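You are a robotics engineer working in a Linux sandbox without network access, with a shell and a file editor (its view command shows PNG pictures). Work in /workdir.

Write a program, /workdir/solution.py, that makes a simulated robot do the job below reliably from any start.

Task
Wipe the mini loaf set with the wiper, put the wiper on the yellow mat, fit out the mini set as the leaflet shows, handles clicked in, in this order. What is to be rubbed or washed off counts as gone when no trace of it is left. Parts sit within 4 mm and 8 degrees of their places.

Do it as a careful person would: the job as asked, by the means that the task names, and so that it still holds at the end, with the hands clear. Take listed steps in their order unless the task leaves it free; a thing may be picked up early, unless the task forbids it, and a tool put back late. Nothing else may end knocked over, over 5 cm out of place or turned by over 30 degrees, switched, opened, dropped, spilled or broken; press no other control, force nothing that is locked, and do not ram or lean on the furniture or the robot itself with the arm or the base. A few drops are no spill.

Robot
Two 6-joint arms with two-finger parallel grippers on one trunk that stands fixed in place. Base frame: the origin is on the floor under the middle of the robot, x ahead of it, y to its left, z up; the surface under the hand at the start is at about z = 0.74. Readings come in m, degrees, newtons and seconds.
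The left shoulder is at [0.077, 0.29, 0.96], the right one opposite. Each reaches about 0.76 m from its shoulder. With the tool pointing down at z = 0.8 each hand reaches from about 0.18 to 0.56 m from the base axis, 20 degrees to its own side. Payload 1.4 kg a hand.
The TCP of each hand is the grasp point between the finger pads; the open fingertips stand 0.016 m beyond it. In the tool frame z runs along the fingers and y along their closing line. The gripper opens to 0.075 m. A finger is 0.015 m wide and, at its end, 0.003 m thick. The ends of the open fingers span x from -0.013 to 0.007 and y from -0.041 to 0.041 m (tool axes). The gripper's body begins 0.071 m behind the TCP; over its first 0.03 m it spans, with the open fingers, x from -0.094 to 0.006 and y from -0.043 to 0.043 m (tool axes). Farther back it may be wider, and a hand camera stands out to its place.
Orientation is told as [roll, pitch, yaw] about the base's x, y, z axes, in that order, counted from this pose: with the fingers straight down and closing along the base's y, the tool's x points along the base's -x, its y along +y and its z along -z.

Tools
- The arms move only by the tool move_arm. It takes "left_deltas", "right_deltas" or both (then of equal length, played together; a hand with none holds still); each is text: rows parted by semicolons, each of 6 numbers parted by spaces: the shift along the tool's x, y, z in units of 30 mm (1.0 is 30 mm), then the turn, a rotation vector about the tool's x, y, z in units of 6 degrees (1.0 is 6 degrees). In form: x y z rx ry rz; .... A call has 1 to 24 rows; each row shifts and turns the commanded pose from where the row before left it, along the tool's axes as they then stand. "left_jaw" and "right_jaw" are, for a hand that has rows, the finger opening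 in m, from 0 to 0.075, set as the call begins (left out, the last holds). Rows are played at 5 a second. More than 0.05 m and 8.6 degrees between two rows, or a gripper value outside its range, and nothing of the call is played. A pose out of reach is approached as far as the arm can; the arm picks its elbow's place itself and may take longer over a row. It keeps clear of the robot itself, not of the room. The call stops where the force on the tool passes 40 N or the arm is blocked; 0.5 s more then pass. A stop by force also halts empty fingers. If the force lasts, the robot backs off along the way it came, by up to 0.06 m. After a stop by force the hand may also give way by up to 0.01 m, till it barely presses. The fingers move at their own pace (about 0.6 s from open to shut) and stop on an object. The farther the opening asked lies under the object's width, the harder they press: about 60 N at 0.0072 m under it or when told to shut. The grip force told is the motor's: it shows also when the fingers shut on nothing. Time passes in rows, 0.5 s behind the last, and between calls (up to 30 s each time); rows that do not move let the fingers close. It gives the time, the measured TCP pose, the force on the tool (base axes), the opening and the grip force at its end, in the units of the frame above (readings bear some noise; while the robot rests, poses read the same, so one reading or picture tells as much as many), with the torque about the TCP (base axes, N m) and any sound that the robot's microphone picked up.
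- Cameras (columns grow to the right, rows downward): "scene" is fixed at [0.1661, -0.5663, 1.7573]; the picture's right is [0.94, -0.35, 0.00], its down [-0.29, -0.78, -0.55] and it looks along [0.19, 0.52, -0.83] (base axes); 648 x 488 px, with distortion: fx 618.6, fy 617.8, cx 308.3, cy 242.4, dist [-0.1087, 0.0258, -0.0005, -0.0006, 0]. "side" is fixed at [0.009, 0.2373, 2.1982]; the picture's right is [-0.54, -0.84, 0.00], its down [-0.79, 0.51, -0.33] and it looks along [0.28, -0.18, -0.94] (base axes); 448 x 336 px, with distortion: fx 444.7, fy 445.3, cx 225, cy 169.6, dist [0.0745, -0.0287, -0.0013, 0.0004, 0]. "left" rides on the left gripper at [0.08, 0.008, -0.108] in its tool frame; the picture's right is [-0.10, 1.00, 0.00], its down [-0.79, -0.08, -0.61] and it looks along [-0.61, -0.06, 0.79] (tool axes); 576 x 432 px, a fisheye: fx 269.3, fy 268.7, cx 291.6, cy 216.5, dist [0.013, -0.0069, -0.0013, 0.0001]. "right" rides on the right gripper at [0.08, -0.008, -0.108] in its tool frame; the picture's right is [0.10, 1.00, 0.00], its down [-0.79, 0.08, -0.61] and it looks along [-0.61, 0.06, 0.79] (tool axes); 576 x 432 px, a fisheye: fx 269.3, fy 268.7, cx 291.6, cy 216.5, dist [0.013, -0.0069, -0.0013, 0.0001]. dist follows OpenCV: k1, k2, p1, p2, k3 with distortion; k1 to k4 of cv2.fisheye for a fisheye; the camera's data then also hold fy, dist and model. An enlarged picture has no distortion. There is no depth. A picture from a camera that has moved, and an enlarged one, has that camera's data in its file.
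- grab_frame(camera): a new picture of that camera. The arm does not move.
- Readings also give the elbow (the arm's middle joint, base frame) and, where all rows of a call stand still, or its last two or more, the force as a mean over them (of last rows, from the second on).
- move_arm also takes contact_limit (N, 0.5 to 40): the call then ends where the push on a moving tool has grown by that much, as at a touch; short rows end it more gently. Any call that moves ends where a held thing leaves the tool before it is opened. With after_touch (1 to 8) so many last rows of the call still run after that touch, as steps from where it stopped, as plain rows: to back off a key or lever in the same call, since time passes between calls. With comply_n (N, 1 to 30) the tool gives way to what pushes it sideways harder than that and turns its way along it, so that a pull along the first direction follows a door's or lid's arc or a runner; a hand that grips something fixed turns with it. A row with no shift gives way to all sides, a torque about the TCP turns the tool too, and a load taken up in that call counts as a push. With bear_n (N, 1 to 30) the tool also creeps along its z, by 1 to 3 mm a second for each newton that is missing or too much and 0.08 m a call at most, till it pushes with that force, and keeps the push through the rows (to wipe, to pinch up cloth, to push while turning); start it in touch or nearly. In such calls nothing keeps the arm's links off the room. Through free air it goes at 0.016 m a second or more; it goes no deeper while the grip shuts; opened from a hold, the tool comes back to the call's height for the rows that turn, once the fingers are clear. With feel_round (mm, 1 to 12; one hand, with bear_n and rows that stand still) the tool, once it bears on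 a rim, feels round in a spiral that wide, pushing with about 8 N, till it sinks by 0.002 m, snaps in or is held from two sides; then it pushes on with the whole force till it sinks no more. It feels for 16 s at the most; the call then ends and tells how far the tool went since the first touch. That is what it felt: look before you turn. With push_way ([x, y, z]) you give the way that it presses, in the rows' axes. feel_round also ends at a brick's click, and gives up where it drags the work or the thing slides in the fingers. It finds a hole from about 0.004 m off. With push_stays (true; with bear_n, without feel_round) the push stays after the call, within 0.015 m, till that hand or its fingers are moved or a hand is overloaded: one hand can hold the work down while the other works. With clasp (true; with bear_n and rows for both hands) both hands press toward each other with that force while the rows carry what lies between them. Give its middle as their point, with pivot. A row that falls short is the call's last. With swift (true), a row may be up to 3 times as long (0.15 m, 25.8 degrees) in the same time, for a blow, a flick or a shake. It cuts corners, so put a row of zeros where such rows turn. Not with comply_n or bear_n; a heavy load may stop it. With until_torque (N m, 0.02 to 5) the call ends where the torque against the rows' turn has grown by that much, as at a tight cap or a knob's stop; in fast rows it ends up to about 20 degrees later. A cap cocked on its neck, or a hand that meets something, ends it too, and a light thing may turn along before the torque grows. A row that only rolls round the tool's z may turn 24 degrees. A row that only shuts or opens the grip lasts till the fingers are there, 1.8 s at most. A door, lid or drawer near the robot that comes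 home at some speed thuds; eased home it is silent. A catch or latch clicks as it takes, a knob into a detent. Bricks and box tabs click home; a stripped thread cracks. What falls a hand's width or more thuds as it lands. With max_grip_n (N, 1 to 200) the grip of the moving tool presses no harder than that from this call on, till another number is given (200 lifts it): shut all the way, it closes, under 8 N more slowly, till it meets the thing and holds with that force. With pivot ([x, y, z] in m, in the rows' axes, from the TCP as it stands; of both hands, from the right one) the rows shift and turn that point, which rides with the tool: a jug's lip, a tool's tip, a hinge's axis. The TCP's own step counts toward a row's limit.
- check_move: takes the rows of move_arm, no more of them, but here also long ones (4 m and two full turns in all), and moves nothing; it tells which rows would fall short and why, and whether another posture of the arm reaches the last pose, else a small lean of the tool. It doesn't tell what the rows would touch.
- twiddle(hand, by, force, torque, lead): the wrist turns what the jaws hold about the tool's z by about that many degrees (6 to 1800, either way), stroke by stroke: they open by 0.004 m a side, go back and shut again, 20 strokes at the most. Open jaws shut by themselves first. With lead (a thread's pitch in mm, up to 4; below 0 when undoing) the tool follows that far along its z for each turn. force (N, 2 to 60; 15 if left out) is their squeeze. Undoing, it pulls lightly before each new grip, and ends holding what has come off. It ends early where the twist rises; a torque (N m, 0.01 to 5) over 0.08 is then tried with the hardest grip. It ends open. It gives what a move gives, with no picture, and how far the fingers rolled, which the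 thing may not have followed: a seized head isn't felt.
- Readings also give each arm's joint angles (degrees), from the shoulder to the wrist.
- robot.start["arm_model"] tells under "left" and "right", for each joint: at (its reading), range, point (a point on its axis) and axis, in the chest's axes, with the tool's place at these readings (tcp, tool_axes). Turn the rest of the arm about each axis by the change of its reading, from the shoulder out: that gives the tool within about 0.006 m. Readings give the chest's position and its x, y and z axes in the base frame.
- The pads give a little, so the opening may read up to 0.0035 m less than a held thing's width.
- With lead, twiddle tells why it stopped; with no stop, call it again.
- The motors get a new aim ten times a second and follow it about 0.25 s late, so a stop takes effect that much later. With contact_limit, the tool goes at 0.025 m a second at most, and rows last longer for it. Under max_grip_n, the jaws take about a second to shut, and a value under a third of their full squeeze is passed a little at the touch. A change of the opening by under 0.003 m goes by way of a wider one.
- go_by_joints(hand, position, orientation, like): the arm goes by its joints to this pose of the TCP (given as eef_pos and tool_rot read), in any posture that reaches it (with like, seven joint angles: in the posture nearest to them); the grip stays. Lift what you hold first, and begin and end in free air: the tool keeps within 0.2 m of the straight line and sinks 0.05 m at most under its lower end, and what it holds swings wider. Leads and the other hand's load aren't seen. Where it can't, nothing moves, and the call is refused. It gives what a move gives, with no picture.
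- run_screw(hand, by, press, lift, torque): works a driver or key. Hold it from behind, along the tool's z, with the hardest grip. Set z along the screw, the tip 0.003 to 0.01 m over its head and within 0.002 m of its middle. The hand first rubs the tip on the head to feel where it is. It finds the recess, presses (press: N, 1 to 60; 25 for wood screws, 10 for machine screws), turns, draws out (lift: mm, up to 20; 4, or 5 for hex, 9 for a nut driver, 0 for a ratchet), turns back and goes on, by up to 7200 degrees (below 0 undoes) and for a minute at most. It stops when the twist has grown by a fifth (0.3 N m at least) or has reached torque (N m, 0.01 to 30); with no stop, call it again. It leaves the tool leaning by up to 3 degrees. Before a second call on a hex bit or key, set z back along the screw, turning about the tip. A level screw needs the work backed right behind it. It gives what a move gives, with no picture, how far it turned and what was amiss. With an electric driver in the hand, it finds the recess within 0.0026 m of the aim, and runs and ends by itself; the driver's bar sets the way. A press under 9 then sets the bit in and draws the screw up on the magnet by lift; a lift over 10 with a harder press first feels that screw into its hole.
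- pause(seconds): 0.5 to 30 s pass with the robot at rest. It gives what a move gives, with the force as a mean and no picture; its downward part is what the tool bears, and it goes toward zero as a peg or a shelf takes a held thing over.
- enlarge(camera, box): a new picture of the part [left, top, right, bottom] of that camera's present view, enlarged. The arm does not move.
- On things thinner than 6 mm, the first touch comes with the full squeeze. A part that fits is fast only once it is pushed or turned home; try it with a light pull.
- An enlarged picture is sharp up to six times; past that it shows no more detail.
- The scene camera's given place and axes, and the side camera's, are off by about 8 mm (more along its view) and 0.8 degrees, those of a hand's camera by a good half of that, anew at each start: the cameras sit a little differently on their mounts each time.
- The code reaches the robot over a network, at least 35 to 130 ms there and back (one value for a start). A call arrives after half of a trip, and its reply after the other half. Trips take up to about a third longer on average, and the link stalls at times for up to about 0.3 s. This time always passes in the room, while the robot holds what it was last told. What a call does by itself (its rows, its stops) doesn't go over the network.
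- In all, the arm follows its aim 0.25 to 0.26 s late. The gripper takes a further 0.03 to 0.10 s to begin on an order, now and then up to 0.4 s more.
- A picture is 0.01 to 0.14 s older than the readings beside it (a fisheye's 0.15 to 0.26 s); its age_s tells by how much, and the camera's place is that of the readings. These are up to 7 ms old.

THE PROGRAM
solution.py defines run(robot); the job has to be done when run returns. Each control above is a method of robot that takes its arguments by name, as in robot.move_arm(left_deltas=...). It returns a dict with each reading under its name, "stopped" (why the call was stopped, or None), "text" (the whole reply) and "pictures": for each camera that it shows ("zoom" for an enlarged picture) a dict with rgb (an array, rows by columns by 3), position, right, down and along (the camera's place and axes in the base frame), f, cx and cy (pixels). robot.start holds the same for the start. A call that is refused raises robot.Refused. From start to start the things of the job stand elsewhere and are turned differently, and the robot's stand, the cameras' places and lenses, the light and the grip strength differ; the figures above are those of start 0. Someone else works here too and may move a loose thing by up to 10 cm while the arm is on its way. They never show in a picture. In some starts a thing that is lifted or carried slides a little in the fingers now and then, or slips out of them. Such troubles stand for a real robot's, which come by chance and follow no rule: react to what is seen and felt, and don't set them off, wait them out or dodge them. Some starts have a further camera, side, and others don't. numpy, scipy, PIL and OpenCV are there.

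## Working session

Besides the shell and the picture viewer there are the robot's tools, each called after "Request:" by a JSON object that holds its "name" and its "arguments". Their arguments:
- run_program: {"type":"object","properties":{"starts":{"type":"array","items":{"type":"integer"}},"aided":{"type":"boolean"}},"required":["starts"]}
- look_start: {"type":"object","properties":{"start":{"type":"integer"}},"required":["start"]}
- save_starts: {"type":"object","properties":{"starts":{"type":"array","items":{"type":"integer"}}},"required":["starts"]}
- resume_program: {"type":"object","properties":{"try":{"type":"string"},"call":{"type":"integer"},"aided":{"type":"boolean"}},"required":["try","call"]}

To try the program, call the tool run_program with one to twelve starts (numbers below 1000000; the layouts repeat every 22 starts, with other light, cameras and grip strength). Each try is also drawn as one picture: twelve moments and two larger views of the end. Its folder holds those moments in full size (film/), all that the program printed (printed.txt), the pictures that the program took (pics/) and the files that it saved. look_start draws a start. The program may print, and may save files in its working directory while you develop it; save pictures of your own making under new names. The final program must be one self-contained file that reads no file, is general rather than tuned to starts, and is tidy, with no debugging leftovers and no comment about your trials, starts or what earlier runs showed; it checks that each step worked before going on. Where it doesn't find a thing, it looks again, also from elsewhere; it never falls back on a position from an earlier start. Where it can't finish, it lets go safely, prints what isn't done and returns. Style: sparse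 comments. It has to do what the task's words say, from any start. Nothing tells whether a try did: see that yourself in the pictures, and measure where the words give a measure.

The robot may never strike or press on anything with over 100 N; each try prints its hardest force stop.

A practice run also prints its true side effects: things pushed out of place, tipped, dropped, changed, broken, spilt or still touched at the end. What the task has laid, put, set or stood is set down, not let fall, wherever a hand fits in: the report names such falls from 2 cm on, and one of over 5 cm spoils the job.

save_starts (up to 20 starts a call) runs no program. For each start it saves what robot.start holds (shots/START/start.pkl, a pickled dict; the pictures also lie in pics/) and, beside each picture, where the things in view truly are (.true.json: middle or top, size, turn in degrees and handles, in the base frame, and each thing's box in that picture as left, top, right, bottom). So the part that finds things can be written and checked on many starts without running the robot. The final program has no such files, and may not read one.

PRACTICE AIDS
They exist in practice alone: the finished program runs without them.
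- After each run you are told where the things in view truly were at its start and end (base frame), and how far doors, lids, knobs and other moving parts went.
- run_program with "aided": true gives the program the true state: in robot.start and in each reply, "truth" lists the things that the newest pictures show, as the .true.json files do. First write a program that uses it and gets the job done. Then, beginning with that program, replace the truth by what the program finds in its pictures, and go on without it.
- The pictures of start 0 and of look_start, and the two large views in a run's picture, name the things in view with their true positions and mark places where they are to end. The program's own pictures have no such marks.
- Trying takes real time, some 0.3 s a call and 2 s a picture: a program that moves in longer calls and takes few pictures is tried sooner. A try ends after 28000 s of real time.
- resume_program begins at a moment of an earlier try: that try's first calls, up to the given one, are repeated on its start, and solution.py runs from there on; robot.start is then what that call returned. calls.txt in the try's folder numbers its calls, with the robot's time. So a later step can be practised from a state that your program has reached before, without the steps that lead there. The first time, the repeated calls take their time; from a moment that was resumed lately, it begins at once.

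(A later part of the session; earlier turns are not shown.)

View /workdir/tmp/a.png

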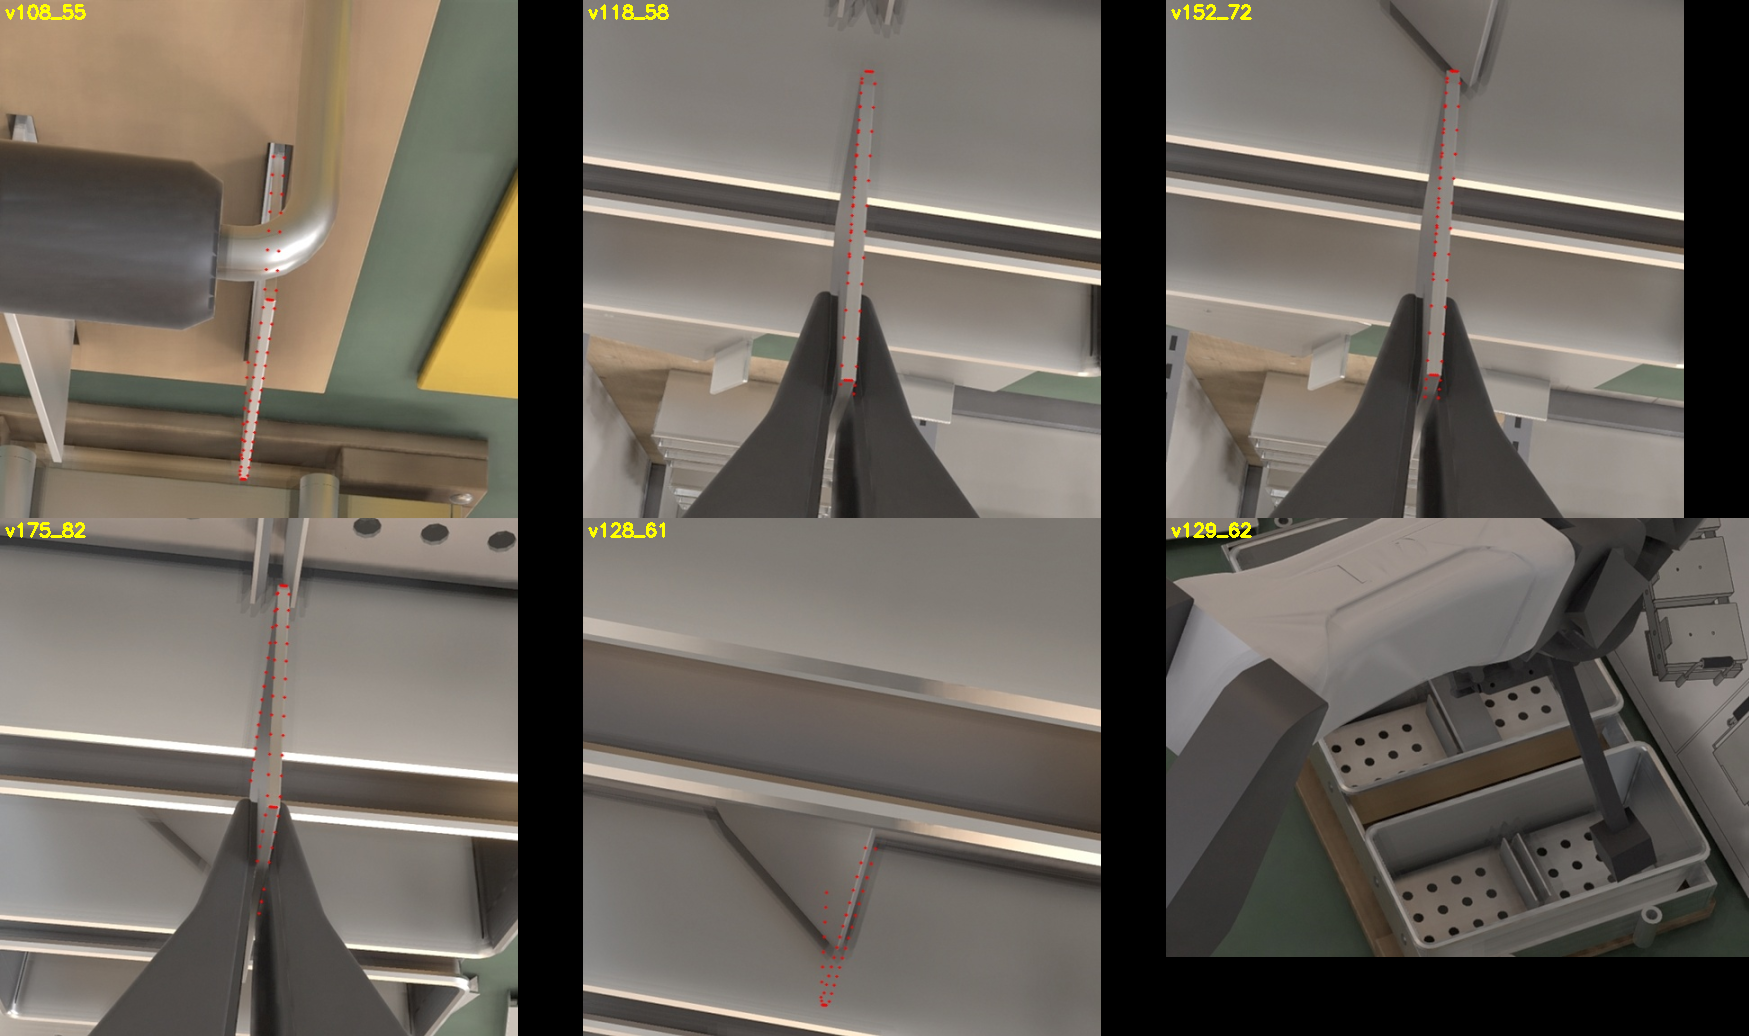

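```bash
cd /workdir; HIDE="see (left|right) w|travel|see scene|see side" ./lg 20 8 "DRAG" | tail -52; HIDE="see (left|right) w|travel|see scene|see side" ./lg 20 10 "CHECKPOINT fit_lids" | head -24
```

```text
276 436s DRAG left 1.3363694915628352 [10.    0.   13.09] 38.0 [661.63 378.33] [601.63 348.33] 11.102481041182019 11.102481041182019
280 449s see left z lid s 0.92 t 0.85 n 112 off 1.2 [ 0.4  0.1 -0.3  0.1 -0.1  0. ] [v280_123]
282 454s drag press [-6.5 -0.9  4.3] [10.9   1.74 -1.58]
283 456s dragged [5.5 0.7 1.2] [19.67  2.51 -0.16]
286 459s NOSEE left w loaf set s 0.65 t 0.65 n 21 off 1.3 [ 0.5  1.2 -0.4 -0.1 -0.  -0. ] [v286_124]
287 459s see left z lid s 0.91 t 0.91 n 94 off 1.2 [ 0.5  0.1 -0.4 -0.  -0.1  0.1] [v287_126]
287 459s ROUTE lid left [0.3] direct from [617.84 353.32 739.91] 11 tip [-82.3   0.   15.5] dir [ 0.   -0.42 -0.91] slant 0 0 to [  0. -98.  50.] 0
291 467s see left z lid s 0.86 t 0.68 n 157 off 0.8 [ 0.1 -0.2  0.3 -0.  -0.  -0. ] [v291_129]
294 472s grip at [ 0.37  1.64 -0.74 -0.22  0.25  0.04] [-4.7 -1.2 -0.4]
295 473s shut lid 0.0023 [-0.11  2.44 -1.73 -0.28  0.25  0.15]
297 476s CHECKPOINT picked
301 481s see left z lid s 0.87 t 0.61 n 136 off 0.7 [-0.   0.   0.2 -0.1  0.1 -0.1] [v301_132]
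303 486s nose [-74.3    1.14   9.06   0.16   2.17   0.17] [-2.8  3.   0.3]
304 487s nose [-67.81  -3.73   4.3   -0.69   0.88   0.22] [ 0.5 -0.3  1.8]
308 491s see left z lid s 0.87 t 0.58 n 136 off 1.8 [ 0.3 -0.1  0.3 -0.1 -0.3 -0.1] [v308_135]
308 491s nose [-66.29  -2.72   8.26   0.27  -1.    -0.24] [-0.2 -0.9  2.3]
313 496s see left z lid s 0.86 t 0.60 n 136 off 2.0 [-0.2 -0.3 -0.4 -0.2  0.3  0.1] [v313_138]
314 500s nose [-72.82  -0.79  10.76  -0.2    2.09  -0.08] [ 2.1 -1.1 -0.7]
315 501s nose [-67.38  -3.     5.22  -0.76   0.72   0.13] [ 1.  -1.1  2. ]
319 505s see left z lid s 0.88 t 0.59 n 136 off 1.2 [ 0.2 -0.1  0.3 -0.1 -0.2 -0.1] [v319_141]
319 505s nose [-65.88  -3.24   8.8   -0.3   -0.76  -0.29] [ 0.4 -0.8  1.1]
324 510s see left z lid s 0.87 t 0.60 n 136 off 1.7 [-0.2 -0.1 -0.2 -0.1  0.3  0. ] [v324_144]
325 513s nose [-70.51   1.44  10.24   0.01   2.14   0.24] [ 0.9 -1.   1.1]
326 514s nose [-64.61  -2.85   5.21  -0.93   0.58   0.22] [-0.5  0.6  2. ]
330 518s see left z lid s 0.89 t 0.59 n 136 off 1.1 [ 0.2 -0.   0.3 -0.1 -0.1 -0.1] [v330_147]
330 518s nose [-62.12  -2.84   9.22  -0.13  -0.78  -0.08] [-0.1 -0.7  1.2]
335 524s see left z lid s 0.84 t 0.59 n 136 off 1.6 [-0.2 -0.2 -0.3 -0.1  0.3  0. ] [v335_150]
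336 527s nose [-74.22  -0.18  10.77   0.1    1.99   0.1 ] [-0.4  0.   0.2]
337 528s nose [-68.9   -4.38   5.23  -0.75   0.71   0.01] [-2.9  2.1  2.7]
341 532s see left z lid s 0.87 t 0.59 n 136 off 1.1 [ 0.2 -0.1  0.3 -0.1 -0.1 -0.1] [v341_153]
341 532s nose [-66.89  -4.84   8.82  -0.15  -0.62  -0.48] [ 0.4 -1.8  1.1]
346 537s see left z lid s 0.87 t 0.58 n 136 off 1.6 [-0.2 -0.  -0.2 -0.   0.3  0. ] [v346_156]
347 540s nose [-71.96  -1.    10.54   0.08   2.28   0.1 ] [ 0.1 -1.   0. ]
348 542s nose [-68.19  -2.74   5.01  -0.77   0.9    0.01] [-0.4 -1.   3.4]
352 546s see left z lid s 0.87 t 0.60 n 136 off 1.5 [ 0.2  0.   0.3 -0.1 -0.3 -0.1] [v352_159]
352 546s nose [-67.34  -1.77   8.77  -0.06  -0.55  -0.24] [-0.5 -0.1  1.4]
Traceback (most recent call last):
<run_path>.Stuck: a lid does not go on
353 549s FAILED fit_lids Stuck('a lid does not go on')
353 549s CHECKPOINT failed
365 581s CHECKPOINT fit_lids
365 581s ROUTE handle right [4.6, 2.3] direct from [ 567.22 -282.29  743.72] 0 tip [ 8.59  8.19 54.86] dir [ 0.62  0.65 -0.45] slant 0 0 to [  0.  151.9  24.7] 0
369 590s see right z handle s 0.64 t 0.64 n 86 off 1.6 [-0.4 -0.7 -0.1  0.2 -0.   0.2] [v369_162]
372 595s grip at [-0.6   0.91 -0.36 -0.07 -0.25 -0.33] [-3.1  0.8  1.2]
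373 596s shut handle 0.0139 [-0.58  0.56 -0.13 -0.05 -0.31 -0.3 ]
375 598s CHECKPOINT picked
379 604s see right z handle s 0.66 t 0.66 n 91 off 0.7 [-0.1 -0.1  0.1 -0.1 -0.1  0.1] [v379_165]
382 608s see right z handle s 0.68 t 0.68 n 91 off 0.4 [-0.1 -0.1  0.1 -0.1 -0.   0. ] [v382_166]
382 608s see right z loaf set s 0.66 t 0.66 n 94 off 1.6 [ 0.3  0.5 -0.6 -0.1 -0.1 -0.1] [v382_167]
383 611s lower handle 26.0 [-1.12 -0.68 24.99] [-5.2 -4.4  0.8]
384 612s lower handle 23.0 [-0.34  0.01 23.37] [-1.  -0.6 -0.1]
385 613s press handle 6 [ 0.43  1.57 18.54] [-1.8 -2.5  3. ]
389 616s see right z handle s 0.68 t 0.68 n 91 off 0.9 [-0.1 -0.9  0.1 -0.8  0.1  0.1] [v389_168]
389 616s see right z loaf set s 0.65 t 0.65 n 95 off 2.9 [-0.6  1.  -0.1  0.  -0.2 -0. ] [v389_169]
390 619s lower handle 26.0 [ 0.49  0.74 29.32] [2.4 2.5 0. ]
391 620s lower handle 23.0 [-0.26 -0.77 23.91] [ 2.5  1.9 -0.8]
392 621s press handle 6 [-0.3  -0.41  5.22] [ 0.1  1.2 -1.4]
393 622s press handle -8 [ 0.27  0.64 -1.5 ] [-6.8 -6.6  4.2]
394 624s press handle -20 [ 0.55  3.94 -2.17] [-5.3 -5.8  4.7]
395 624s TEXT ['heard: snap']
395 624s press handle -30 [-1.22  7.84 -2.65] [-11.7 -12.5   7.2]
397 628s TEXT ['heard: pop']
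401 630s see right z handle s 0.61 t 0.61 n 74 off 1.8 [-0.3 -0.1 -0.8 -0.1 -0.1  0.1] [v401_172]
401 630s sits handle True [-0.6   0.18 -1.17 -0.04  0.17 -0.35]
```

```bash
cd /workdir; wc -l src/*.py; cat mk ed.py lg; cat src/a_geom.py src/b_vision.py
```

```text
  128 src/a_geom.py
  294 src/b_vision.py
  165 src/c_shapes.py
   90 src/d_belief.py
  218 src/e_arm.py
   53 src/f_kinds.py
  165 src/g_cell.py
  272 src/h_hands.py
  145 src/i_wipe.py
  199 src/j_job.py
  153 src/z_dev.py
 1882 total
#!/bin/bash
cd /workdir; cat src/[a-z]_*.py "$@" > solution.py; python3 -m py_compile solution.py && wc -l solution.py
def sub(name, *pairs):
    p='/workdir/src/'+[f for f in __import__('os').listdir('/workdir/src') if f.startswith(name+'_')][0]
    s=open(p).read()
    for a,b in zip(pairs[::2],pairs[1::2]):
        assert s.count(a)==1,(s.count(a),a)
        s=s.replace(a,b)
    open(p,'w').write(s)
def between(name,start,end,new):
    p='/workdir/src/'+[f for f in __import__('os').listdir('/workdir/src') if f.startswith(name+'_')][0]
    s=open(p).read(); assert s.count(start)==1,start
    i=s.index(start); j=s.index(end,i+1) if end else len(s)
    open(p,'w').write(s[:i]+new+s[j:])
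#!/bin/bash
# lg RUN START [from-pattern] : the log without routine lines
f=$(ls -d /workdir/runs/$(printf %03d $1)_start$2)/log.txt
sed -n "/${3:-^}/,\$p" $f | grep -vE '^ +(File|~|\^)|^    [a-z(]|^$' | grep -vE "${HIDE:-zzzz}" | cut -c1-${W:-170}
import cv2
import numpy as np
from scipy import ndimage
from scipy.linalg import block_diag
from scipy.spatial import ConvexHull
from scipy.spatial.transform import Rotation

MM = 0.001
TABLE = 0.74
DOWN = np.diag([-1.0, 1.0, -1.0])
inv = np.linalg.inv
norm = np.linalg.norm


# ---------------------------------------------------------------- poses

def rotmat(v):
    return Rotation.from_rotvec(v).as_matrix()


def rotvec(R):
    return Rotation.from_matrix(R).as_rotvec()


def turn(axis, deg):
    a, i = np.radians(deg), 'xyz'.index(axis)
    j, k, R = (i + 1) % 3, (i + 2) % 3, np.zeros(np.shape(a) + (3, 3))
    R[..., i, i], R[..., j, j], R[..., k, k], R[..., k, j], R[..., j, k] = 1, np.cos(a), np.cos(a), np.sin(a), -np.sin(a)
    return R


def frame(p=(0, 0, 0), R=np.eye(3)):
    T = np.zeros(np.broadcast_shapes(np.shape(p)[:-1], np.shape(R)[:-2]) + (4, 4))
    T[..., :3, :3], T[..., :3, 3], T[..., 3, 3] = R, p, 1
    return T


def offset(x=0.0, y=0.0, z=0.0, R=np.eye(3)):
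    """A pose whose shift is given in mm."""
    return frame(np.stack(np.broadcast_arrays(x, y, z), -1) * MM, R)


def grid(*ranges):
    """All combinations of the values, one array for each range."""
    return [v.ravel() for v in np.meshgrid(*ranges, indexing='ij')]


def flat(x, y, yaw=0.0, z=TABLE):
    return frame(np.stack(np.broadcast_arrays(x, y, z), -1), turn('z', yaw))


def tool(p, yaw=0.0, lean=0.0):
    """Tool pose; with lean above 0 the fingers point away from the hand's camera."""
    return frame(p, turn('z', yaw) @ turn('y', np.negative(lean)) @ DOWN)


def tips(x, y, z, yaw=0.0, lean=0.0, roll=0.0):
    """Tool pose with the fingertips at a place given in mm; the roll is about the x axis of that place."""
    return offset(x, y, z, turn('x', roll) @ turn('z', yaw) @ turn('y', np.negative(lean)) @ DOWN) @ offset(z=-16)


def raised(T, mm):
    return offset(z=mm) @ T


def backed(T, mm):
    """A tool pose drawn up within the plane between its fingers."""
    closing = T[..., :3, 1]
    return frame(unit([0, 0, 1] - closing * closing[..., 2:]) * mm * MM) @ T


def apply(T, P):
    P = np.asarray(P, float)
    return P @ np.swapaxes(T[..., :3, :3], -1, -2) + (T[..., None, :3, 3] if T.ndim > 2 else T[:3, 3])


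def yaw_of(T):
    return np.degrees(np.arctan2(T[1, 0], T[0, 0]))


def upright(T):
    return flat(*T[:2, 3], yaw_of(T), T[2, 3])


def tilt_of(T):
    return np.degrees(np.arccos(np.clip(T[2, 2], -1, 1)))


def wrap(deg, period=360.0):
    return (deg + period / 2) % period - period / 2


def unit(v):
    return v / (norm(v, axis=-1, keepdims=True) + 1e-12)


def twist(v):
    return frame(v[:3], rotmat(v[3:]))


def untwist(T):
    return np.r_[T[:3, 3], rotvec(T[:3, :3])]


def between(A, B, share):
    return frame(A[:3, 3] + share * (B[:3, 3] - A[:3, 3]),
                 A[:3, :3] @ rotmat(share * rotvec(A[:3, :3].T @ B[:3, :3])))


def gap(A, B):
    """Distance in mm and angle in degrees between two poses."""
    v = untwist(inv(A) @ B)
    return norm(v[:3]) / MM, np.degrees(norm(v[3:]))


def adjoint(T):
    R = T[:3, :3]
    return np.block([[R, np.cross(T[:3, 3], R.T).T], [np.zeros((3, 3)), R]])


def spread(mm, deg):
    """Covariance of a twist from deviations in mm and degrees."""
    return np.diag(np.r_[np.broadcast_to(mm, 3) * MM, np.radians(np.broadcast_to(deg, 3))] ** 2)


def carried(cov, T):
    A = adjoint(T)
    return A @ cov @ A.T


# ---------------------------------------------------------------- pictures

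EDGE = 0.025
NO_FACES = np.zeros((0, 4, 3))


class Shape:
    """Edge samples, opaque four-sided faces and solid boxes of a rigid thing, given in mm."""

    def __init__(self):
        self.P, self.D = np.zeros((0, 3)), np.zeros((0, 3))
        self.radius, self.tag = np.zeros(0), np.zeros(0, str)
        self.faces, self.seats, self.halves = NO_FACES, np.zeros((0, 4, 4)), np.zeros((0, 3))

    def line(self, a, b, tag, radius=0.0, step=4.0, n=None):
        a, b = np.array(a, float), np.array(b, float)
        n = n or max(1, round(norm(b - a) / step))
        P = (a + np.outer((np.arange(n) + 0.5) / n, b - a)) * MM
        for r in ([radius, -radius] if radius else [0.0]):
            self.P, self.D = np.r_[self.P, P], np.r_[self.D, np.tile(unit(b - a), (n, 1))]
            self.radius, self.tag = np.r_[self.radius, [r * MM] * n], np.r_[self.tag, [tag] * n]

    def ring(self, c, r, tag, n=8):
        for t in np.arange(n) * 2 * np.pi / n:
            p, d = c + r * np.array([np.cos(t), np.sin(t), 0]), np.array([-np.sin(t), np.cos(t), 0])
            self.line(p - d, p + d, tag, n=1)

    def face(self, *corners):
        self.faces = np.r_[self.faces, np.array([corners], float) * MM]

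    def band(self, lower, upper):
        for i in range(4):
            self.face(lower[i - 1], lower[i], upper[i], upper[i - 1])

    def block(self, lower, upper):
        self.band(lower, upper)
        self.face(*lower)
        self.face(*upper)

    def solid(self, x0, x1, y0, y1, z0, z1, T=np.eye(4)):
        self.seats = np.r_[self.seats, [T @ offset((x0 + x1) / 2, (y0 + y1) / 2, (z0 + z1) / 2)]]
        self.halves = np.r_[self.halves, [np.abs([x1 - x0, y1 - y0, z1 - z0]) * MM / 2]]

    def box(self, x0, x1, y0, y1, z0, z1):
        self.block(oblong(x0, x1, y0, y1, z0), oblong(x0, x1, y0, y1, z1))
        self.solid(x0, x1, y0, y1, z0, z1)

    def add(self, other, T):
        self.P, self.D = np.r_[self.P, apply(T, other.P)], np.r_[self.D, other.D @ T[:3, :3].T]
        self.radius, self.tag = np.r_[self.radius, other.radius], np.r_[self.tag, other.tag]
        self.faces = np.r_[self.faces, apply(T, other.faces)]

    def corners(self):
        return apply(self.seats, self.halves[:, None] * np.transpose(grid(*[(-1, 1)] * 3)))

    def outline(self, T):
        """Sample points in the camera's frame; those of a rod lie on its silhouette."""
        P, D = apply(T, self.P), self.D @ T[:3, :3].T
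        return P + self.radius[:, None] * unit(np.cross(D, P)), D


def oblong(x0, x1, y0, y1, z):
    return [(x0, y0, z), (x1, y0, z), (x1, y1, z), (x0, y1, z)]


def hidden(P, faces, slack=0.4 * MM):
    """Which points lie behind one of the faces, all in the camera's frame."""
    if not len(faces) or not len(P):
        return np.zeros(len(P), bool)
    sides = np.cross(faces, np.roll(faces, -1, 1))
    s = (P @ sides.reshape(-1, 3).T).reshape(len(P), -1, 4)
    within = (s > 0).all(2) | (s < 0).all(2)
    n = unit(np.cross(faces[:, 2] - faces[:, 0], faces[:, 3] - faces[:, 1]))
    d = (n * faces.mean(1)).sum(1)
    n, d = n * np.sign(d)[:, None], np.abs(d)
    return (within & (P @ n.T > d + slack)).any(1)


class Picture:
    BINS = 8

    def __init__(self, rgb):
        self.rgb, (self.h, self.w) = rgb, rgb.shape[:2]
        self.grad = self.maps = None

    def gradients(self):
        if self.grad is None:
            soft = cv2.GaussianBlur(np.log(self.rgb.astype(np.float32) + 0.3 * self.rgb.mean()), (0, 0), 0.8)
            self.grad = np.dstack([cv2.Sobel(soft, -1, 1, 0) / 8, cv2.Sobel(soft, -1, 0, 1) / 8])
        return self.grad

    @staticmethod
    def strength(gx, gy, nx, ny):
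        across = norm(gx * nx + gy * ny, axis=-1)
        return np.maximum(across - 0.8 * norm(gy * nx - gx * ny, axis=-1), 0)

    def edge_maps(self):
        """Per edge direction and per tolerance, how surely an edge passes each pixel."""
        if self.maps is None:
            g = self.gradients()
            u, v = np.meshgrid(np.arange(self.w, dtype=np.float32), np.arange(self.h, dtype=np.float32))
            self.maps = {r: np.zeros((self.BINS, self.h, self.w), np.float32) for r in (1, 2, 4)}
            for b in range(self.BINS):
                nx, ny = float(np.cos(b * np.pi / self.BINS)), float(np.sin(b * np.pi / self.BINS))
                s = self.strength(g[..., :3], g[..., 3:], nx, ny)
                crest = np.all([s >= cv2.remap(s, u + k * nx, v + k * ny, cv2.INTER_LINEAR) for k in (-1, 1)], 0)
                s = crest * s * s / (s * s + EDGE ** 2)
                for r in self.maps:
                    disc = cv2.getStructuringElement(cv2.MORPH_ELLIPSE, (2 * r + 1, 2 * r + 1))
                    m = cv2.GaussianBlur(cv2.dilate(s, disc), (0, 0), 0.6 * r)
                    self.maps[r][b, 1:-1, 1:-1] = (m - 0.5 * cv2.blur(m, (31, 31)))[1:-1, 1:-1]
        return self.maps

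    def profiles(self, uv, n, reach):
        """Edge strength along the normals n, in half-pixel steps."""
        d = np.arange(-2 * reach, 2 * reach + 1) / 2
        at = (uv[:, None] + d[:, None] * n[:, None]).astype(np.float32)
        g = self.gradients()
        gx, gy = (cv2.remap(np.ascontiguousarray(part), at[..., 0], at[..., 1], cv2.INTER_CUBIC)
                  for part in (g[..., :3], g[..., 3:]))
        return d, self.strength(gx, gy, n[:, 0, None, None], n[:, 1, None, None])


class View(Picture):
    """A picture with its lens, and the faces in the camera's frame that hide parts of it."""

    def __init__(self, picture):
        super().__init__(picture['rgb'])
        axes = np.stack([picture['right'], picture['down'], picture['along']], 1)
        self.told = frame(picture['position'], Rotation.from_matrix(axes).as_matrix())
        self.c, self.cover, self.fisheye = picture, NO_FACES, picture.get('model') == 'fisheye'

    def project(self, P):
        c, (x, y, z) = self.c, np.moveaxis(P, -1, 0)
        k = c.get('dist', np.zeros(5))
        if self.fisheye:
            r = np.hypot(x, y) + 1e-12
            t = np.arctan2(r, z)
            g = t * (1 + k[0] * t ** 2 + k[1] * t ** 4 + k[2] * t ** 6 + k[3] * t ** 8) / r
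            x, y = x * g, y * g
        else:
            x, y = (np.clip(v / np.maximum(z, 1e-4), -4, 4) for v in (x, y))
            r = np.minimum(x * x + y * y, 1.0)
            g = 1 + k[0] * r + k[1] * r ** 2 + k[4] * r ** 3
            x, y = (x * g + 2 * k[2] * x * y + k[3] * (r + 2 * x * x),
                    y * g + k[2] * (r + 2 * y * y) + 2 * k[3] * x * y)
        return np.stack([c['cx'] + c['f'] * x, c['cy'] + c.get('fy', c['f']) * y], -1) - 0.5

    def in_sight(self, P, margin=4):
        u, v = np.moveaxis(self.project(P), -1, 0)
        ok = (u > margin) & (u < self.w - 1 - margin) & (v > margin) & (v < self.h - 1 - margin)
        return ok & (P[..., 2] > (0.5 if self.fisheye else 0.2) * norm(P, axis=-1))

    def colours(self, P):
        """The colours at a grid of points in the camera's frame, and where the picture has them."""
        uv = self.project(P).astype(np.float32)
        return cv2.remap(self.rgb, uv, None, cv2.INTER_LINEAR, borderMode=cv2.BORDER_REPLICATE), self.in_sight(P, 1)

    def samples(self, shape, T, cover=None):
        """Pixels, normals and their change with a twist of the shape at T in the camera's frame."""
        P, D = shape.outline(T)
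        uv = self.project(P)
        t = self.project(P + 1e-4 * D) - uv
        moves = np.stack([np.broadcast_to(a, P.shape) for a in T[:3, :3].T]
                         + [np.cross(a, P - T[:3, 3]) for a in T[:3, :3].T], 1)
        J = (self.project(P[:, None] + 1e-5 * moves) - uv[:, None]) / 1e-5
        seen = self.in_sight(P) & (norm(np.cross(D, unit(P)), axis=1) > 0.25)
        if cover is not None:
            seen[seen] = ~hidden(P[seen], np.r_[apply(T, shape.faces), self.cover, cover])
        return uv, unit(t[:, ::-1] * [1, -1]), J, seen


class Fit:
    """A shape's pose in a camera's frame, with its covariance and the share of edges that were met."""

    def __init__(self, T, cov, met=np.zeros(0), tags=np.zeros(0, str), off=0.0):
        self.T, self.cov, self.count, self.off = T, cov, len(met), off
        self.score = met.mean() if len(met) else 0.0
        self.tab = met[tags == 'tab'].mean() if (tags == 'tab').sum() > 7 else self.score


def edge_offsets(view, uv, n, reach):
    """Offsets of the edge crests along each normal, and how sure each is."""
    d, s = view.profiles(uv, n, reach)
    a, b, c = s[:, :-2], s[:, 1:-1], s[:, 2:]
    crest = (b > a) & (b >= c)
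    at = d[1:-1] + 0.25 * (a - c) / np.minimum(a - 2 * b + c, -1e-9) * crest
    return at, crest * b * b / (b * b + EDGE ** 2)


def refine(view, shape, T, prior, cov, cover=NO_FACES, widths=(2.0, 1.4, 1.0, 0.7, 0.7)):
    """Draws the shape's edges onto the picture's."""
    known = inv(cov)
    seen = view.samples(shape, T, cover)[3]
    if seen.sum() < 8:
        return Fit(T, cov)
    share = min(1.0, 40 / seen.sum())
    for width in widths:
        uv, n, J, _ = (v[seen] for v in view.samples(shape, T))
        A = (J * n[:, None]).sum(2)
        at, sure = edge_offsets(view, uv, n, int(3 * width) + 1)
        step, away = np.zeros(6), untwist(inv(prior) @ T)
        for _ in range(6):
            w = sure * np.exp(-0.5 * ((at - (A @ step)[:, None]) / width) ** 2)
            total = w.sum(1)
            aim = (w * at).sum(1) / (total + 1e-9)
            weight = share * total / (total + 0.25) / 0.5 ** 2
            H = (A.T * weight) @ A + known
            step = np.linalg.solve(H, A.T @ (weight * aim) - known @ away)
        T = T @ twist(step)
    away = untwist(inv(prior) @ T)
    return Fit(T, inv(H), w.max(1), shape.tag[seen], float(np.sqrt(away @ known @ away)))


def locate(view, shape, prior, cov, cover=NO_FACES, tries=6):
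    """Finds the shape within about three deviations of the prior, in the camera's frame."""
    uv, n, J, seen = view.samples(shape, prior, cover)
    if seen.sum() < 8:
        return Fit(prior, cov)
    rng = np.random.default_rng(0)
    pick = rng.permutation(np.flatnonzero(seen))[:400]
    L = np.linalg.cholesky(cov + 1e-14 * np.eye(6))
    B = np.einsum('nkd,kj->jnd', J[pick], L)
    _, sigma, axes = np.linalg.svd(B.reshape(6, -1).T / np.sqrt(len(pick)), full_matrices=False)
    B, L = np.einsum('ij,jnd->ind', axes, B).astype(np.float32), L @ axes.T
    layer = np.round(np.arctan2(n[pick, 1], n[pick, 0]) * view.BINS / np.pi).astype(int) % view.BINS
    maps, base = view.edge_maps(), uv[pick].astype(np.float32) + 0.5

    def worth(Z, r, count):
        out = []
        for z in np.array_split(Z, len(Z) // 4000 + 1):
            at = (base[:count] + np.tensordot(z.astype(np.float32), B[:, :count], 1)).astype(np.int32)
            out.append(maps[r][layer[:count], at[..., 1].clip(0, view.h - 1), at[..., 0].clip(0, view.w - 1)].mean(1))
        return np.concatenate(out) - 0.004 * (Z * Z).sum(1)

    def best_apart(Z, value, keep, apart):
        chosen = []
        for i in np.argsort(-value)[:40 * keep]:
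            if not chosen or norm((Z[chosen] - Z[i]) * sigma, axis=1).min() > apart:
                chosen.append(i)
                if len(chosen) == keep:
                    break
        return Z[chosen]

    count = int(np.clip(6 * np.prod(np.maximum(1.0, sigma * 0.8)), 300, 100000))
    Z = np.r_[np.zeros((1, 6)), 1.25 * rng.standard_normal((count, 6))]
    Z = best_apart(Z, worth(Z, 4, 120), 120, 4.0)
    for r, jump, keep in ((4, 2.0, 60), (2, 1.2, 24), (1, 0.6, tries)):
        value = worth(Z, r, 400)
        for _ in range(10):
            trial = Z[:, None] + rng.standard_normal((len(Z), 12, 6)) * np.minimum(0.6, jump / (sigma + 1e-9))
            v = worth(trial.reshape(-1, 6), r, 400).reshape(len(Z), -1)
            better = v.max(1) > value
            Z[better], value[better] = trial[better, v.argmax(1)[better]], v.max(1)[better]
        Z = best_apart(Z, value, keep, r + 0.5)
    fits = [refine(view, shape, prior @ twist(L @ z), prior, cov, cover) for z in Z]
    return max(fits, key=lambda f: f.score * min(1.0, f.count / seen.sum()) ** 0.3 - 0.003 * f.off ** 2)


def level_grid(area, z, cell):
    X, Y = np.meshgrid(np.arange(area[0], area[1], cell), np.arange(area[2], area[3], cell))
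    return np.dstack([X, Y, np.full_like(X, z)])


def sightings(view, camera, shape, rest, area, yaws, taken, keep):
    """Likely poses of a shape that lies as at rest, turned by one of the yaws, in the area and off the taken outlines."""
    P, D = apply(rest, shape.P), shape.D @ rest[:3, :3].T
    P += shape.radius[:, None] * unit(np.cross(D, [0, 0, 1]))
    level = np.abs(D[:, 2]) < 0.3
    crowd = (np.abs(P[:, None, 2] - P[level, 2]) < 2.5 * MM).sum(1) * level
    z = P[crowd.argmax(), 2]
    use = np.random.default_rng(0).permutation(np.flatnonzero(level & (np.abs(P[:, 2] - z) < 4 * MM)))[:90]
    P, D, cell = P[use], D[use], 1.8 * MM
    pad = int(norm(P[:, :2], axis=1).max() / cell) + 2
    points = level_grid(np.add(area, np.array([-1, 1, -1, 1]) * pad * cell), z, cell)
    rgb, shown = view.colours(apply(inv(camera), points))
    maps = Picture(rgb).edge_maps()[1] * shown
    h, w = np.subtract(shown.shape, 2 * pad)
    worth = np.zeros((len(yaws), h, w), np.float32)
    for total, yaw in zip(worth, yaws):
        at, d = np.round(P @ turn('z', yaw).T / cell).astype(int) + pad, D @ turn('z', yaw).T
        layers = np.round(np.arctan2(d[:, 0], -d[:, 1]) * view.BINS / np.pi).astype(int) % view.BINS
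        for layer, (i, j, _) in zip(layers, at):
            total += maps[layer, j:j + h, i:i + w]
    best, found = worth.max(0), []
    for outline in taken:
        cv2.fillConvexPoly(best, cv2.convexHull(((outline[:, :2] - area[::2]) / cell).astype(np.int32)), -1.0)
    for _ in range(keep):
        j, i = np.unravel_index(best.argmax(), best.shape)
        found.append(flat(*points[j + pad, i + pad, :2], yaws[worth[:, j, i].argmax()], 0) @ rest)
        best[max(j - 6, 0):j + 7, max(i - 6, 0):i + 7] = -1.0
    return found
```

```bash
cd /workdir; cat src/c_shapes.py src/d_belief.py
```

```text
# ---------------------------------------------------------------- shapes (mm, z from the table or the thing's foot)

PITCH = 98.0
RIM_X, RIM_Y, RIM_Z, BEAD = 80.2, 37.3, 55.9, 2.3
TIN_X, TIN_Y, TIN_Z = 71.0, 28.0, 7.5
SOCKET_X, SOCKET_Y, SOCKET_Z, BAR_Z = 40.0, 151.9, 46.7, 60.6


def set_shape():
    s = Shape()
    bead = [(BEAD * np.cos(a), RIM_Z + BEAD * np.sin(a)) for a in np.radians(np.arange(-60, 300, 60))]
    for y in (-PITCH, 0, PITCH):
        for out, z in bead[:5]:
            for k in (-1, 1):
                s.line((7 - RIM_X, y + k * (RIM_Y + out), z), (RIM_X - 7, y + k * (RIM_Y + out), z), 'rim', n=14)
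                s.line((k * (RIM_X + out), y - RIM_Y + 7, z), (k * (RIM_X + out), y + RIM_Y - 7, z), 'rim', n=9)
        rings = [oblong(-RIM_X - out, RIM_X + out, y - RIM_Y - out, y + RIM_Y + out, z) for out, z in bead]
        for i in range(3):
            s.band(rings[i], rings[i + 3])
        bottom = oblong(-TIN_X, TIN_X, y - TIN_Y, y + TIN_Y, TIN_Z)
        s.band(bottom, rings[5])
        s.face(*bottom)
        for k in (-1, 1):
            s.solid(-RIM_X, RIM_X, 0, k * 3.5, 0, 51, offset(0, y + k * TIN_Y, TIN_Z, turn('x', -k * 8)))
            s.solid(0, k * 3.5, -RIM_Y, RIM_Y, 0, 51, offset(k * TIN_X, y, TIN_Z, turn('y', k * 8)))
    s.solid(-96, 90, -157, 157, 0, TIN_Z)
    s.solid(-96, -80, -157, 157, 0, 22)
    # the leaflet leans back from just behind the set
    s.solid(0, 350, -215, 215, -30, 0, offset(96, 0, 0, turn('y', -52)))
    for k in (-1, 1):
        for x, y, z in ((80.3, 147, SOCKET_Z), (77.8, 144.5, SOCKET_Z), (80.3, 147, 22)):
            s.line((k * x, -147, z), (k * x, 147, z), 'strap', n=36)
            s.line((-78, k * y, z), (78, k * y, z), 'strap', n=20)
        s.solid(-80.3, 80.3, k * 140, k * 147, 0, SOCKET_Z)
        for x in (-SOCKET_X, SOCKET_X):
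            y = k * SOCKET_Y
            s.ring((x, y, SOCKET_Z), 5.1, 'socket', 12)
            s.ring((x, y, SOCKET_Z), 3.0, 'socket', 8)
            s.line((x, y, SOCKET_Z - 22), (x, y, SOCKET_Z - 2), 'socket', 5.1, n=4)
            s.line((np.sign(x) * 80.3, k * 147, 22), (np.sign(x) * 80.3, k * 147, SOCKET_Z), 'strap', n=5)
            s.box(x - 3.5, x + 3.5, k * 147, k * 155.5, 20, SOCKET_Z)
    s.band(oblong(-80.3, 80.3, -147, 147, 22), oblong(-80.3, 80.3, -147, 147, SOCKET_Z))
    return s


def floor_shape():
    s = Shape()
    for k in (-1, 1):
        s.line((-67, k * 26.9, 6), (67, k * 26.9, 6), 'edge', n=26)
        s.line((k * 70, -24, 6), (k * 70, 24, 6), 'edge', n=12)
        for x in (18, 32, 46, 60):
            for y in (-14, 0, 14):
                s.ring((k * x, y, 6), 2.55, 'hole', 6)
        s.line((k * 4.5, -20, 23.8), (k * 4.5, 20, 23.8), 'cheek', n=10)
        for y in (-20, 20):
            s.line((k * 4.5, y, 6), (k * 4.5, y, 23.8), 'cheek', n=4)
    s.box(-4.5, 4.5, -20, 20, 6, 23.8)
    s.face(*oblong(-70, 70, -26.9, 26.9, 6))
    s.solid(-70, 70, -26.9, 26.9, 0, 6)
    return s


def lid_shape():
    s = Shape()
    for k in (-1, 1):
        s.line((-84, k * 41.9, 9.4), (84.5, k * 41.9, 9.4), 'edge', n=32)
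        s.line((-84, k * 41.9, 0), (84.5, k * 41.9, 0), 'foot', n=16)
        s.line((84.5, k * 41.9, 1), (84.5, k * 41.9, 8.4), 'foot', n=3)
        s.line((-84, k * 20, 9.4), (-84, k * 41.9, 9.4), 'edge', n=6)
        for x in (-83.6, -81.1):
            s.line((x, k * 20, 10.4), (x, k * 20, 28.3), 'tab', n=4)
    s.line((84.5, -41.9, 9.4), (84.5, 41.9, 9.4), 'edge', n=24)
    for x in (-83.6, -81.1):
        s.line((x, -20, 29.3), (x, 20, 29.3), 'tab', n=8)
    for x in (-22.6, 25.4):
        s.ring((x, 0, 9.4), 1.85, 'hole', 8)
    s.box(-84, 84.5, -41.9, 41.9, 0, 9.4)
    s.box(-83.6, -81.1, -20, 20, 9.4, 29.3)
    return s


def rack_shape():
    s = Shape()
    for z, tag, n in ((0, 'foot', 12), (18, 'edge', 24)):
        c = oblong(-55, 55, -130.7, 41, z)
        for i in range(4):
            s.line(c[i - 1], c[i], tag, n=n)
    s.box(-55, 55, -130.7, 41, 0, 18)
    return s


def divider_shape():
    s = Shape()
    for x in (-0.8, 0.8):
        c = [(x, -27.7, 0), (x, 27.7, 0), (x, 31.4, 40), (x, -31.4, 40)]
        for i in range(4):
            s.line(c[i - 1], c[i], 'edge', n=16 if i % 2 else 12)
    for _, y, z in c:
        s.line((-0.5, y, z), (0.5, y, z), 'corner', n=5)
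    s.block(oblong(-0.8, 0.8, -27.7, 27.7, 0), oblong(-0.8, 0.8, -31.4, 31.4, 40))
    s.solid(-0.8, 0.8, -31.4, 31.4, 0, 40)
    return s


def handle_shape():
    s, end, core = Shape(), Shape(), Shape()
    end.ring((0, 0, 0), 5.5, 'end', 20)
    core.block(oblong(-29.5, 29.5, -6, 6, -3.3), oblong(-29.5, 29.5, -6, 6, 3.3))
    for x in (-SOCKET_X, SOCKET_X):
        s.line((x, 0, 4), (x, 0, 52), 'leg', 2.35, n=12)
        s.ring((x, 0, 0), 1.0, 'tip', 16)
        s.block(oblong(x - 0.6, x + 0.6, -0.6, 0.6, 0), oblong(x - 1.7, x + 1.7, -1.7, 1.7, 3))
        s.add(end, offset(31 * np.sign(x), 0, BAR_Z, turn('y', 90)))
    s.line((-28, 0, BAR_Z), (28, 0, BAR_Z), 'grip', 7.4, n=12)
    for roll in (0, 60, 120):
        s.add(core, offset(z=BAR_Z, R=turn('x', roll)))
    s.solid(-42, 42, -2.4, 2.4, 0, 63)
    s.solid(-31, 31, -7, 7, 54, 68)
    return s


SLOTS = offset(np.array([-38, 0, 38]), 0, 4)
HOLES = offset(0, np.array([-70, -112]), 4)


def loaded_rack_shape():
    s = rack_shape()
    for shape, places in ((divider_shape(), SLOTS), (handle_shape(), HOLES)):
        for T in places:
            s.add(shape, T)
    return s


def block_shape(x, y, low, high):
    s = Shape()
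    s.solid(-x, x, -y, y, low, high)
    return s


def finger_shape(width):
    """The outline of the open fingers that their camera sees, in the tool's frame."""
    s, y = Shape(), width / MM / 2
    for k in (-1, 1):
        outer = [(x, k * (y + t), z) for x, t, z in
                 ((6.1, 3.35, 13.8), (6.3, 5.65, 0), (6.55, 7.63, -11.8), (7.25, 23.1, -50.8), (7.45, 24, -63))]
        for a, b, n in zip(outer, outer[1:], (5, 5, 18, 5)):
            s.line(a, b, 'edge', n=n)
        s.line((6.05, k * (y + 1.2), 15.8), (6.05, k * (y + 2.4), 15.8), 'tip', n=2)
        if width > 0.05:
            s.line((-12.2, k * (y + 0.26), 8), (-39.2, k * (y + 1.93), -22), 'edge', n=12)
    return s


def gripper_faces(width):
    """The fingers and the body, a little stouter than they are, in the tool's frame."""
    s, y = Shape(), width / MM / 2
    for k in (-1, 1):
        cuts = [oblong(back, 7.5, k * (y + inner), k * (y + outer), z) for z, back, inner, outer in
                ((17, -7, -0.8, 4.2), (-12, -33, -0.3, 9), (-30, -55, 0, 16.5), (-51, -95, 0, 25), (-72, -95, 0, 26))]
        for lower, upper in zip(cuts, cuts[1:]):
            s.block(lower, upper)
    s.box(-95, 9, -56, 56, -62, -105)
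    return s.faces


# ---------------------------------------------------------------- what is known

class Belief:
    """One Gaussian over the errors of the arms, the cameras and the things."""

    def __init__(self):
        self.cov, self.parts = np.zeros((0, 0)), []

    def renew(self, part, cov):
        if part not in self.parts:
            part.slots = np.arange(len(cov)) + len(self.cov)
            self.cov = np.pad(self.cov, (0, len(cov)))
            self.parts.append(part)
        self.cov[part.slots], self.cov[:, part.slots] = 0, 0
        self.loosen(part.slots, cov)

    def loosen(self, slots, cov, keep=1.0):
        self.cov[slots] *= keep
        self.cov[:, slots] *= keep
        self.cov[np.ix_(slots, slots)] += cov

    def slope(self, predict, parts):
        H, back = np.zeros((6, len(self.cov))), inv(predict())
        for part in parts:
            for slot, step in zip(part.slots, 1e-6 * np.eye(len(part.slots))):
                part.nudge(step)
                H[:, slot] = untwist(back @ predict()) / 1e-6
                part.nudge(-step)
        return H

    def measure(self, predict, parts, noise, fitter):
        """Gives the expected pose and its covariance to fitter and takes up the fit that it returns."""
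        prior, H = predict(), self.slope(predict, parts)
        link = self.cov @ H.T
        S = H @ link + 1e-14 * np.eye(6)
        fit = fitter(prior, S + noise)
        if fit:
            weigh = inv(S + noise)
            goal = prior @ twist(S @ weigh @ untwist(inv(prior) @ fit.T))
            for _ in range(3):
                step = link @ np.linalg.solve(S, untwist(inv(predict()) @ goal))
                for part in self.parts:
                    part.nudge(step[part.slots])
            gain = link @ weigh
            self.cov -= gain @ (S + noise - fit.cov) @ gain.T
        return fit


class Thing:
    """A rigid thing. Its place is in the frame of what holds it (an arm, another thing or the base); None when lost."""

    def __init__(self, kind):
        self.kind, self.name, self.shape = kind, kind.name, kind.shape
        self.place = self.holder = None
        self.done = False

    @property
    def pose(self):
        return self.place if self.holder is None else self.holder.pose @ self.place

    @property
    def slotted(self):
        return self.kind is DIVIDER and self.holder is not None and tilt_of(self.place) < 15

    @property
    def stance(self):
        """Its place, less the lean that a slot allows."""
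        return upright(self.place) if self.slotted else self.place

    def points(self):
        return apply(self.pose, self.shape.P)

    def nudge(self, step):
        if self.place is not None:
            self.place = self.place @ twist(step)


class FixedCamera:
    def __init__(self, name, picture, belief):
        self.name, self.lens = name, View(picture)
        self.camera = self.lens.told
        belief.renew(self, spread([6, 6, 12], 0.6))

    def nudge(self, step):
        self.camera = self.camera @ twist(step)

    def faces(self):
        return NO_FACES
```

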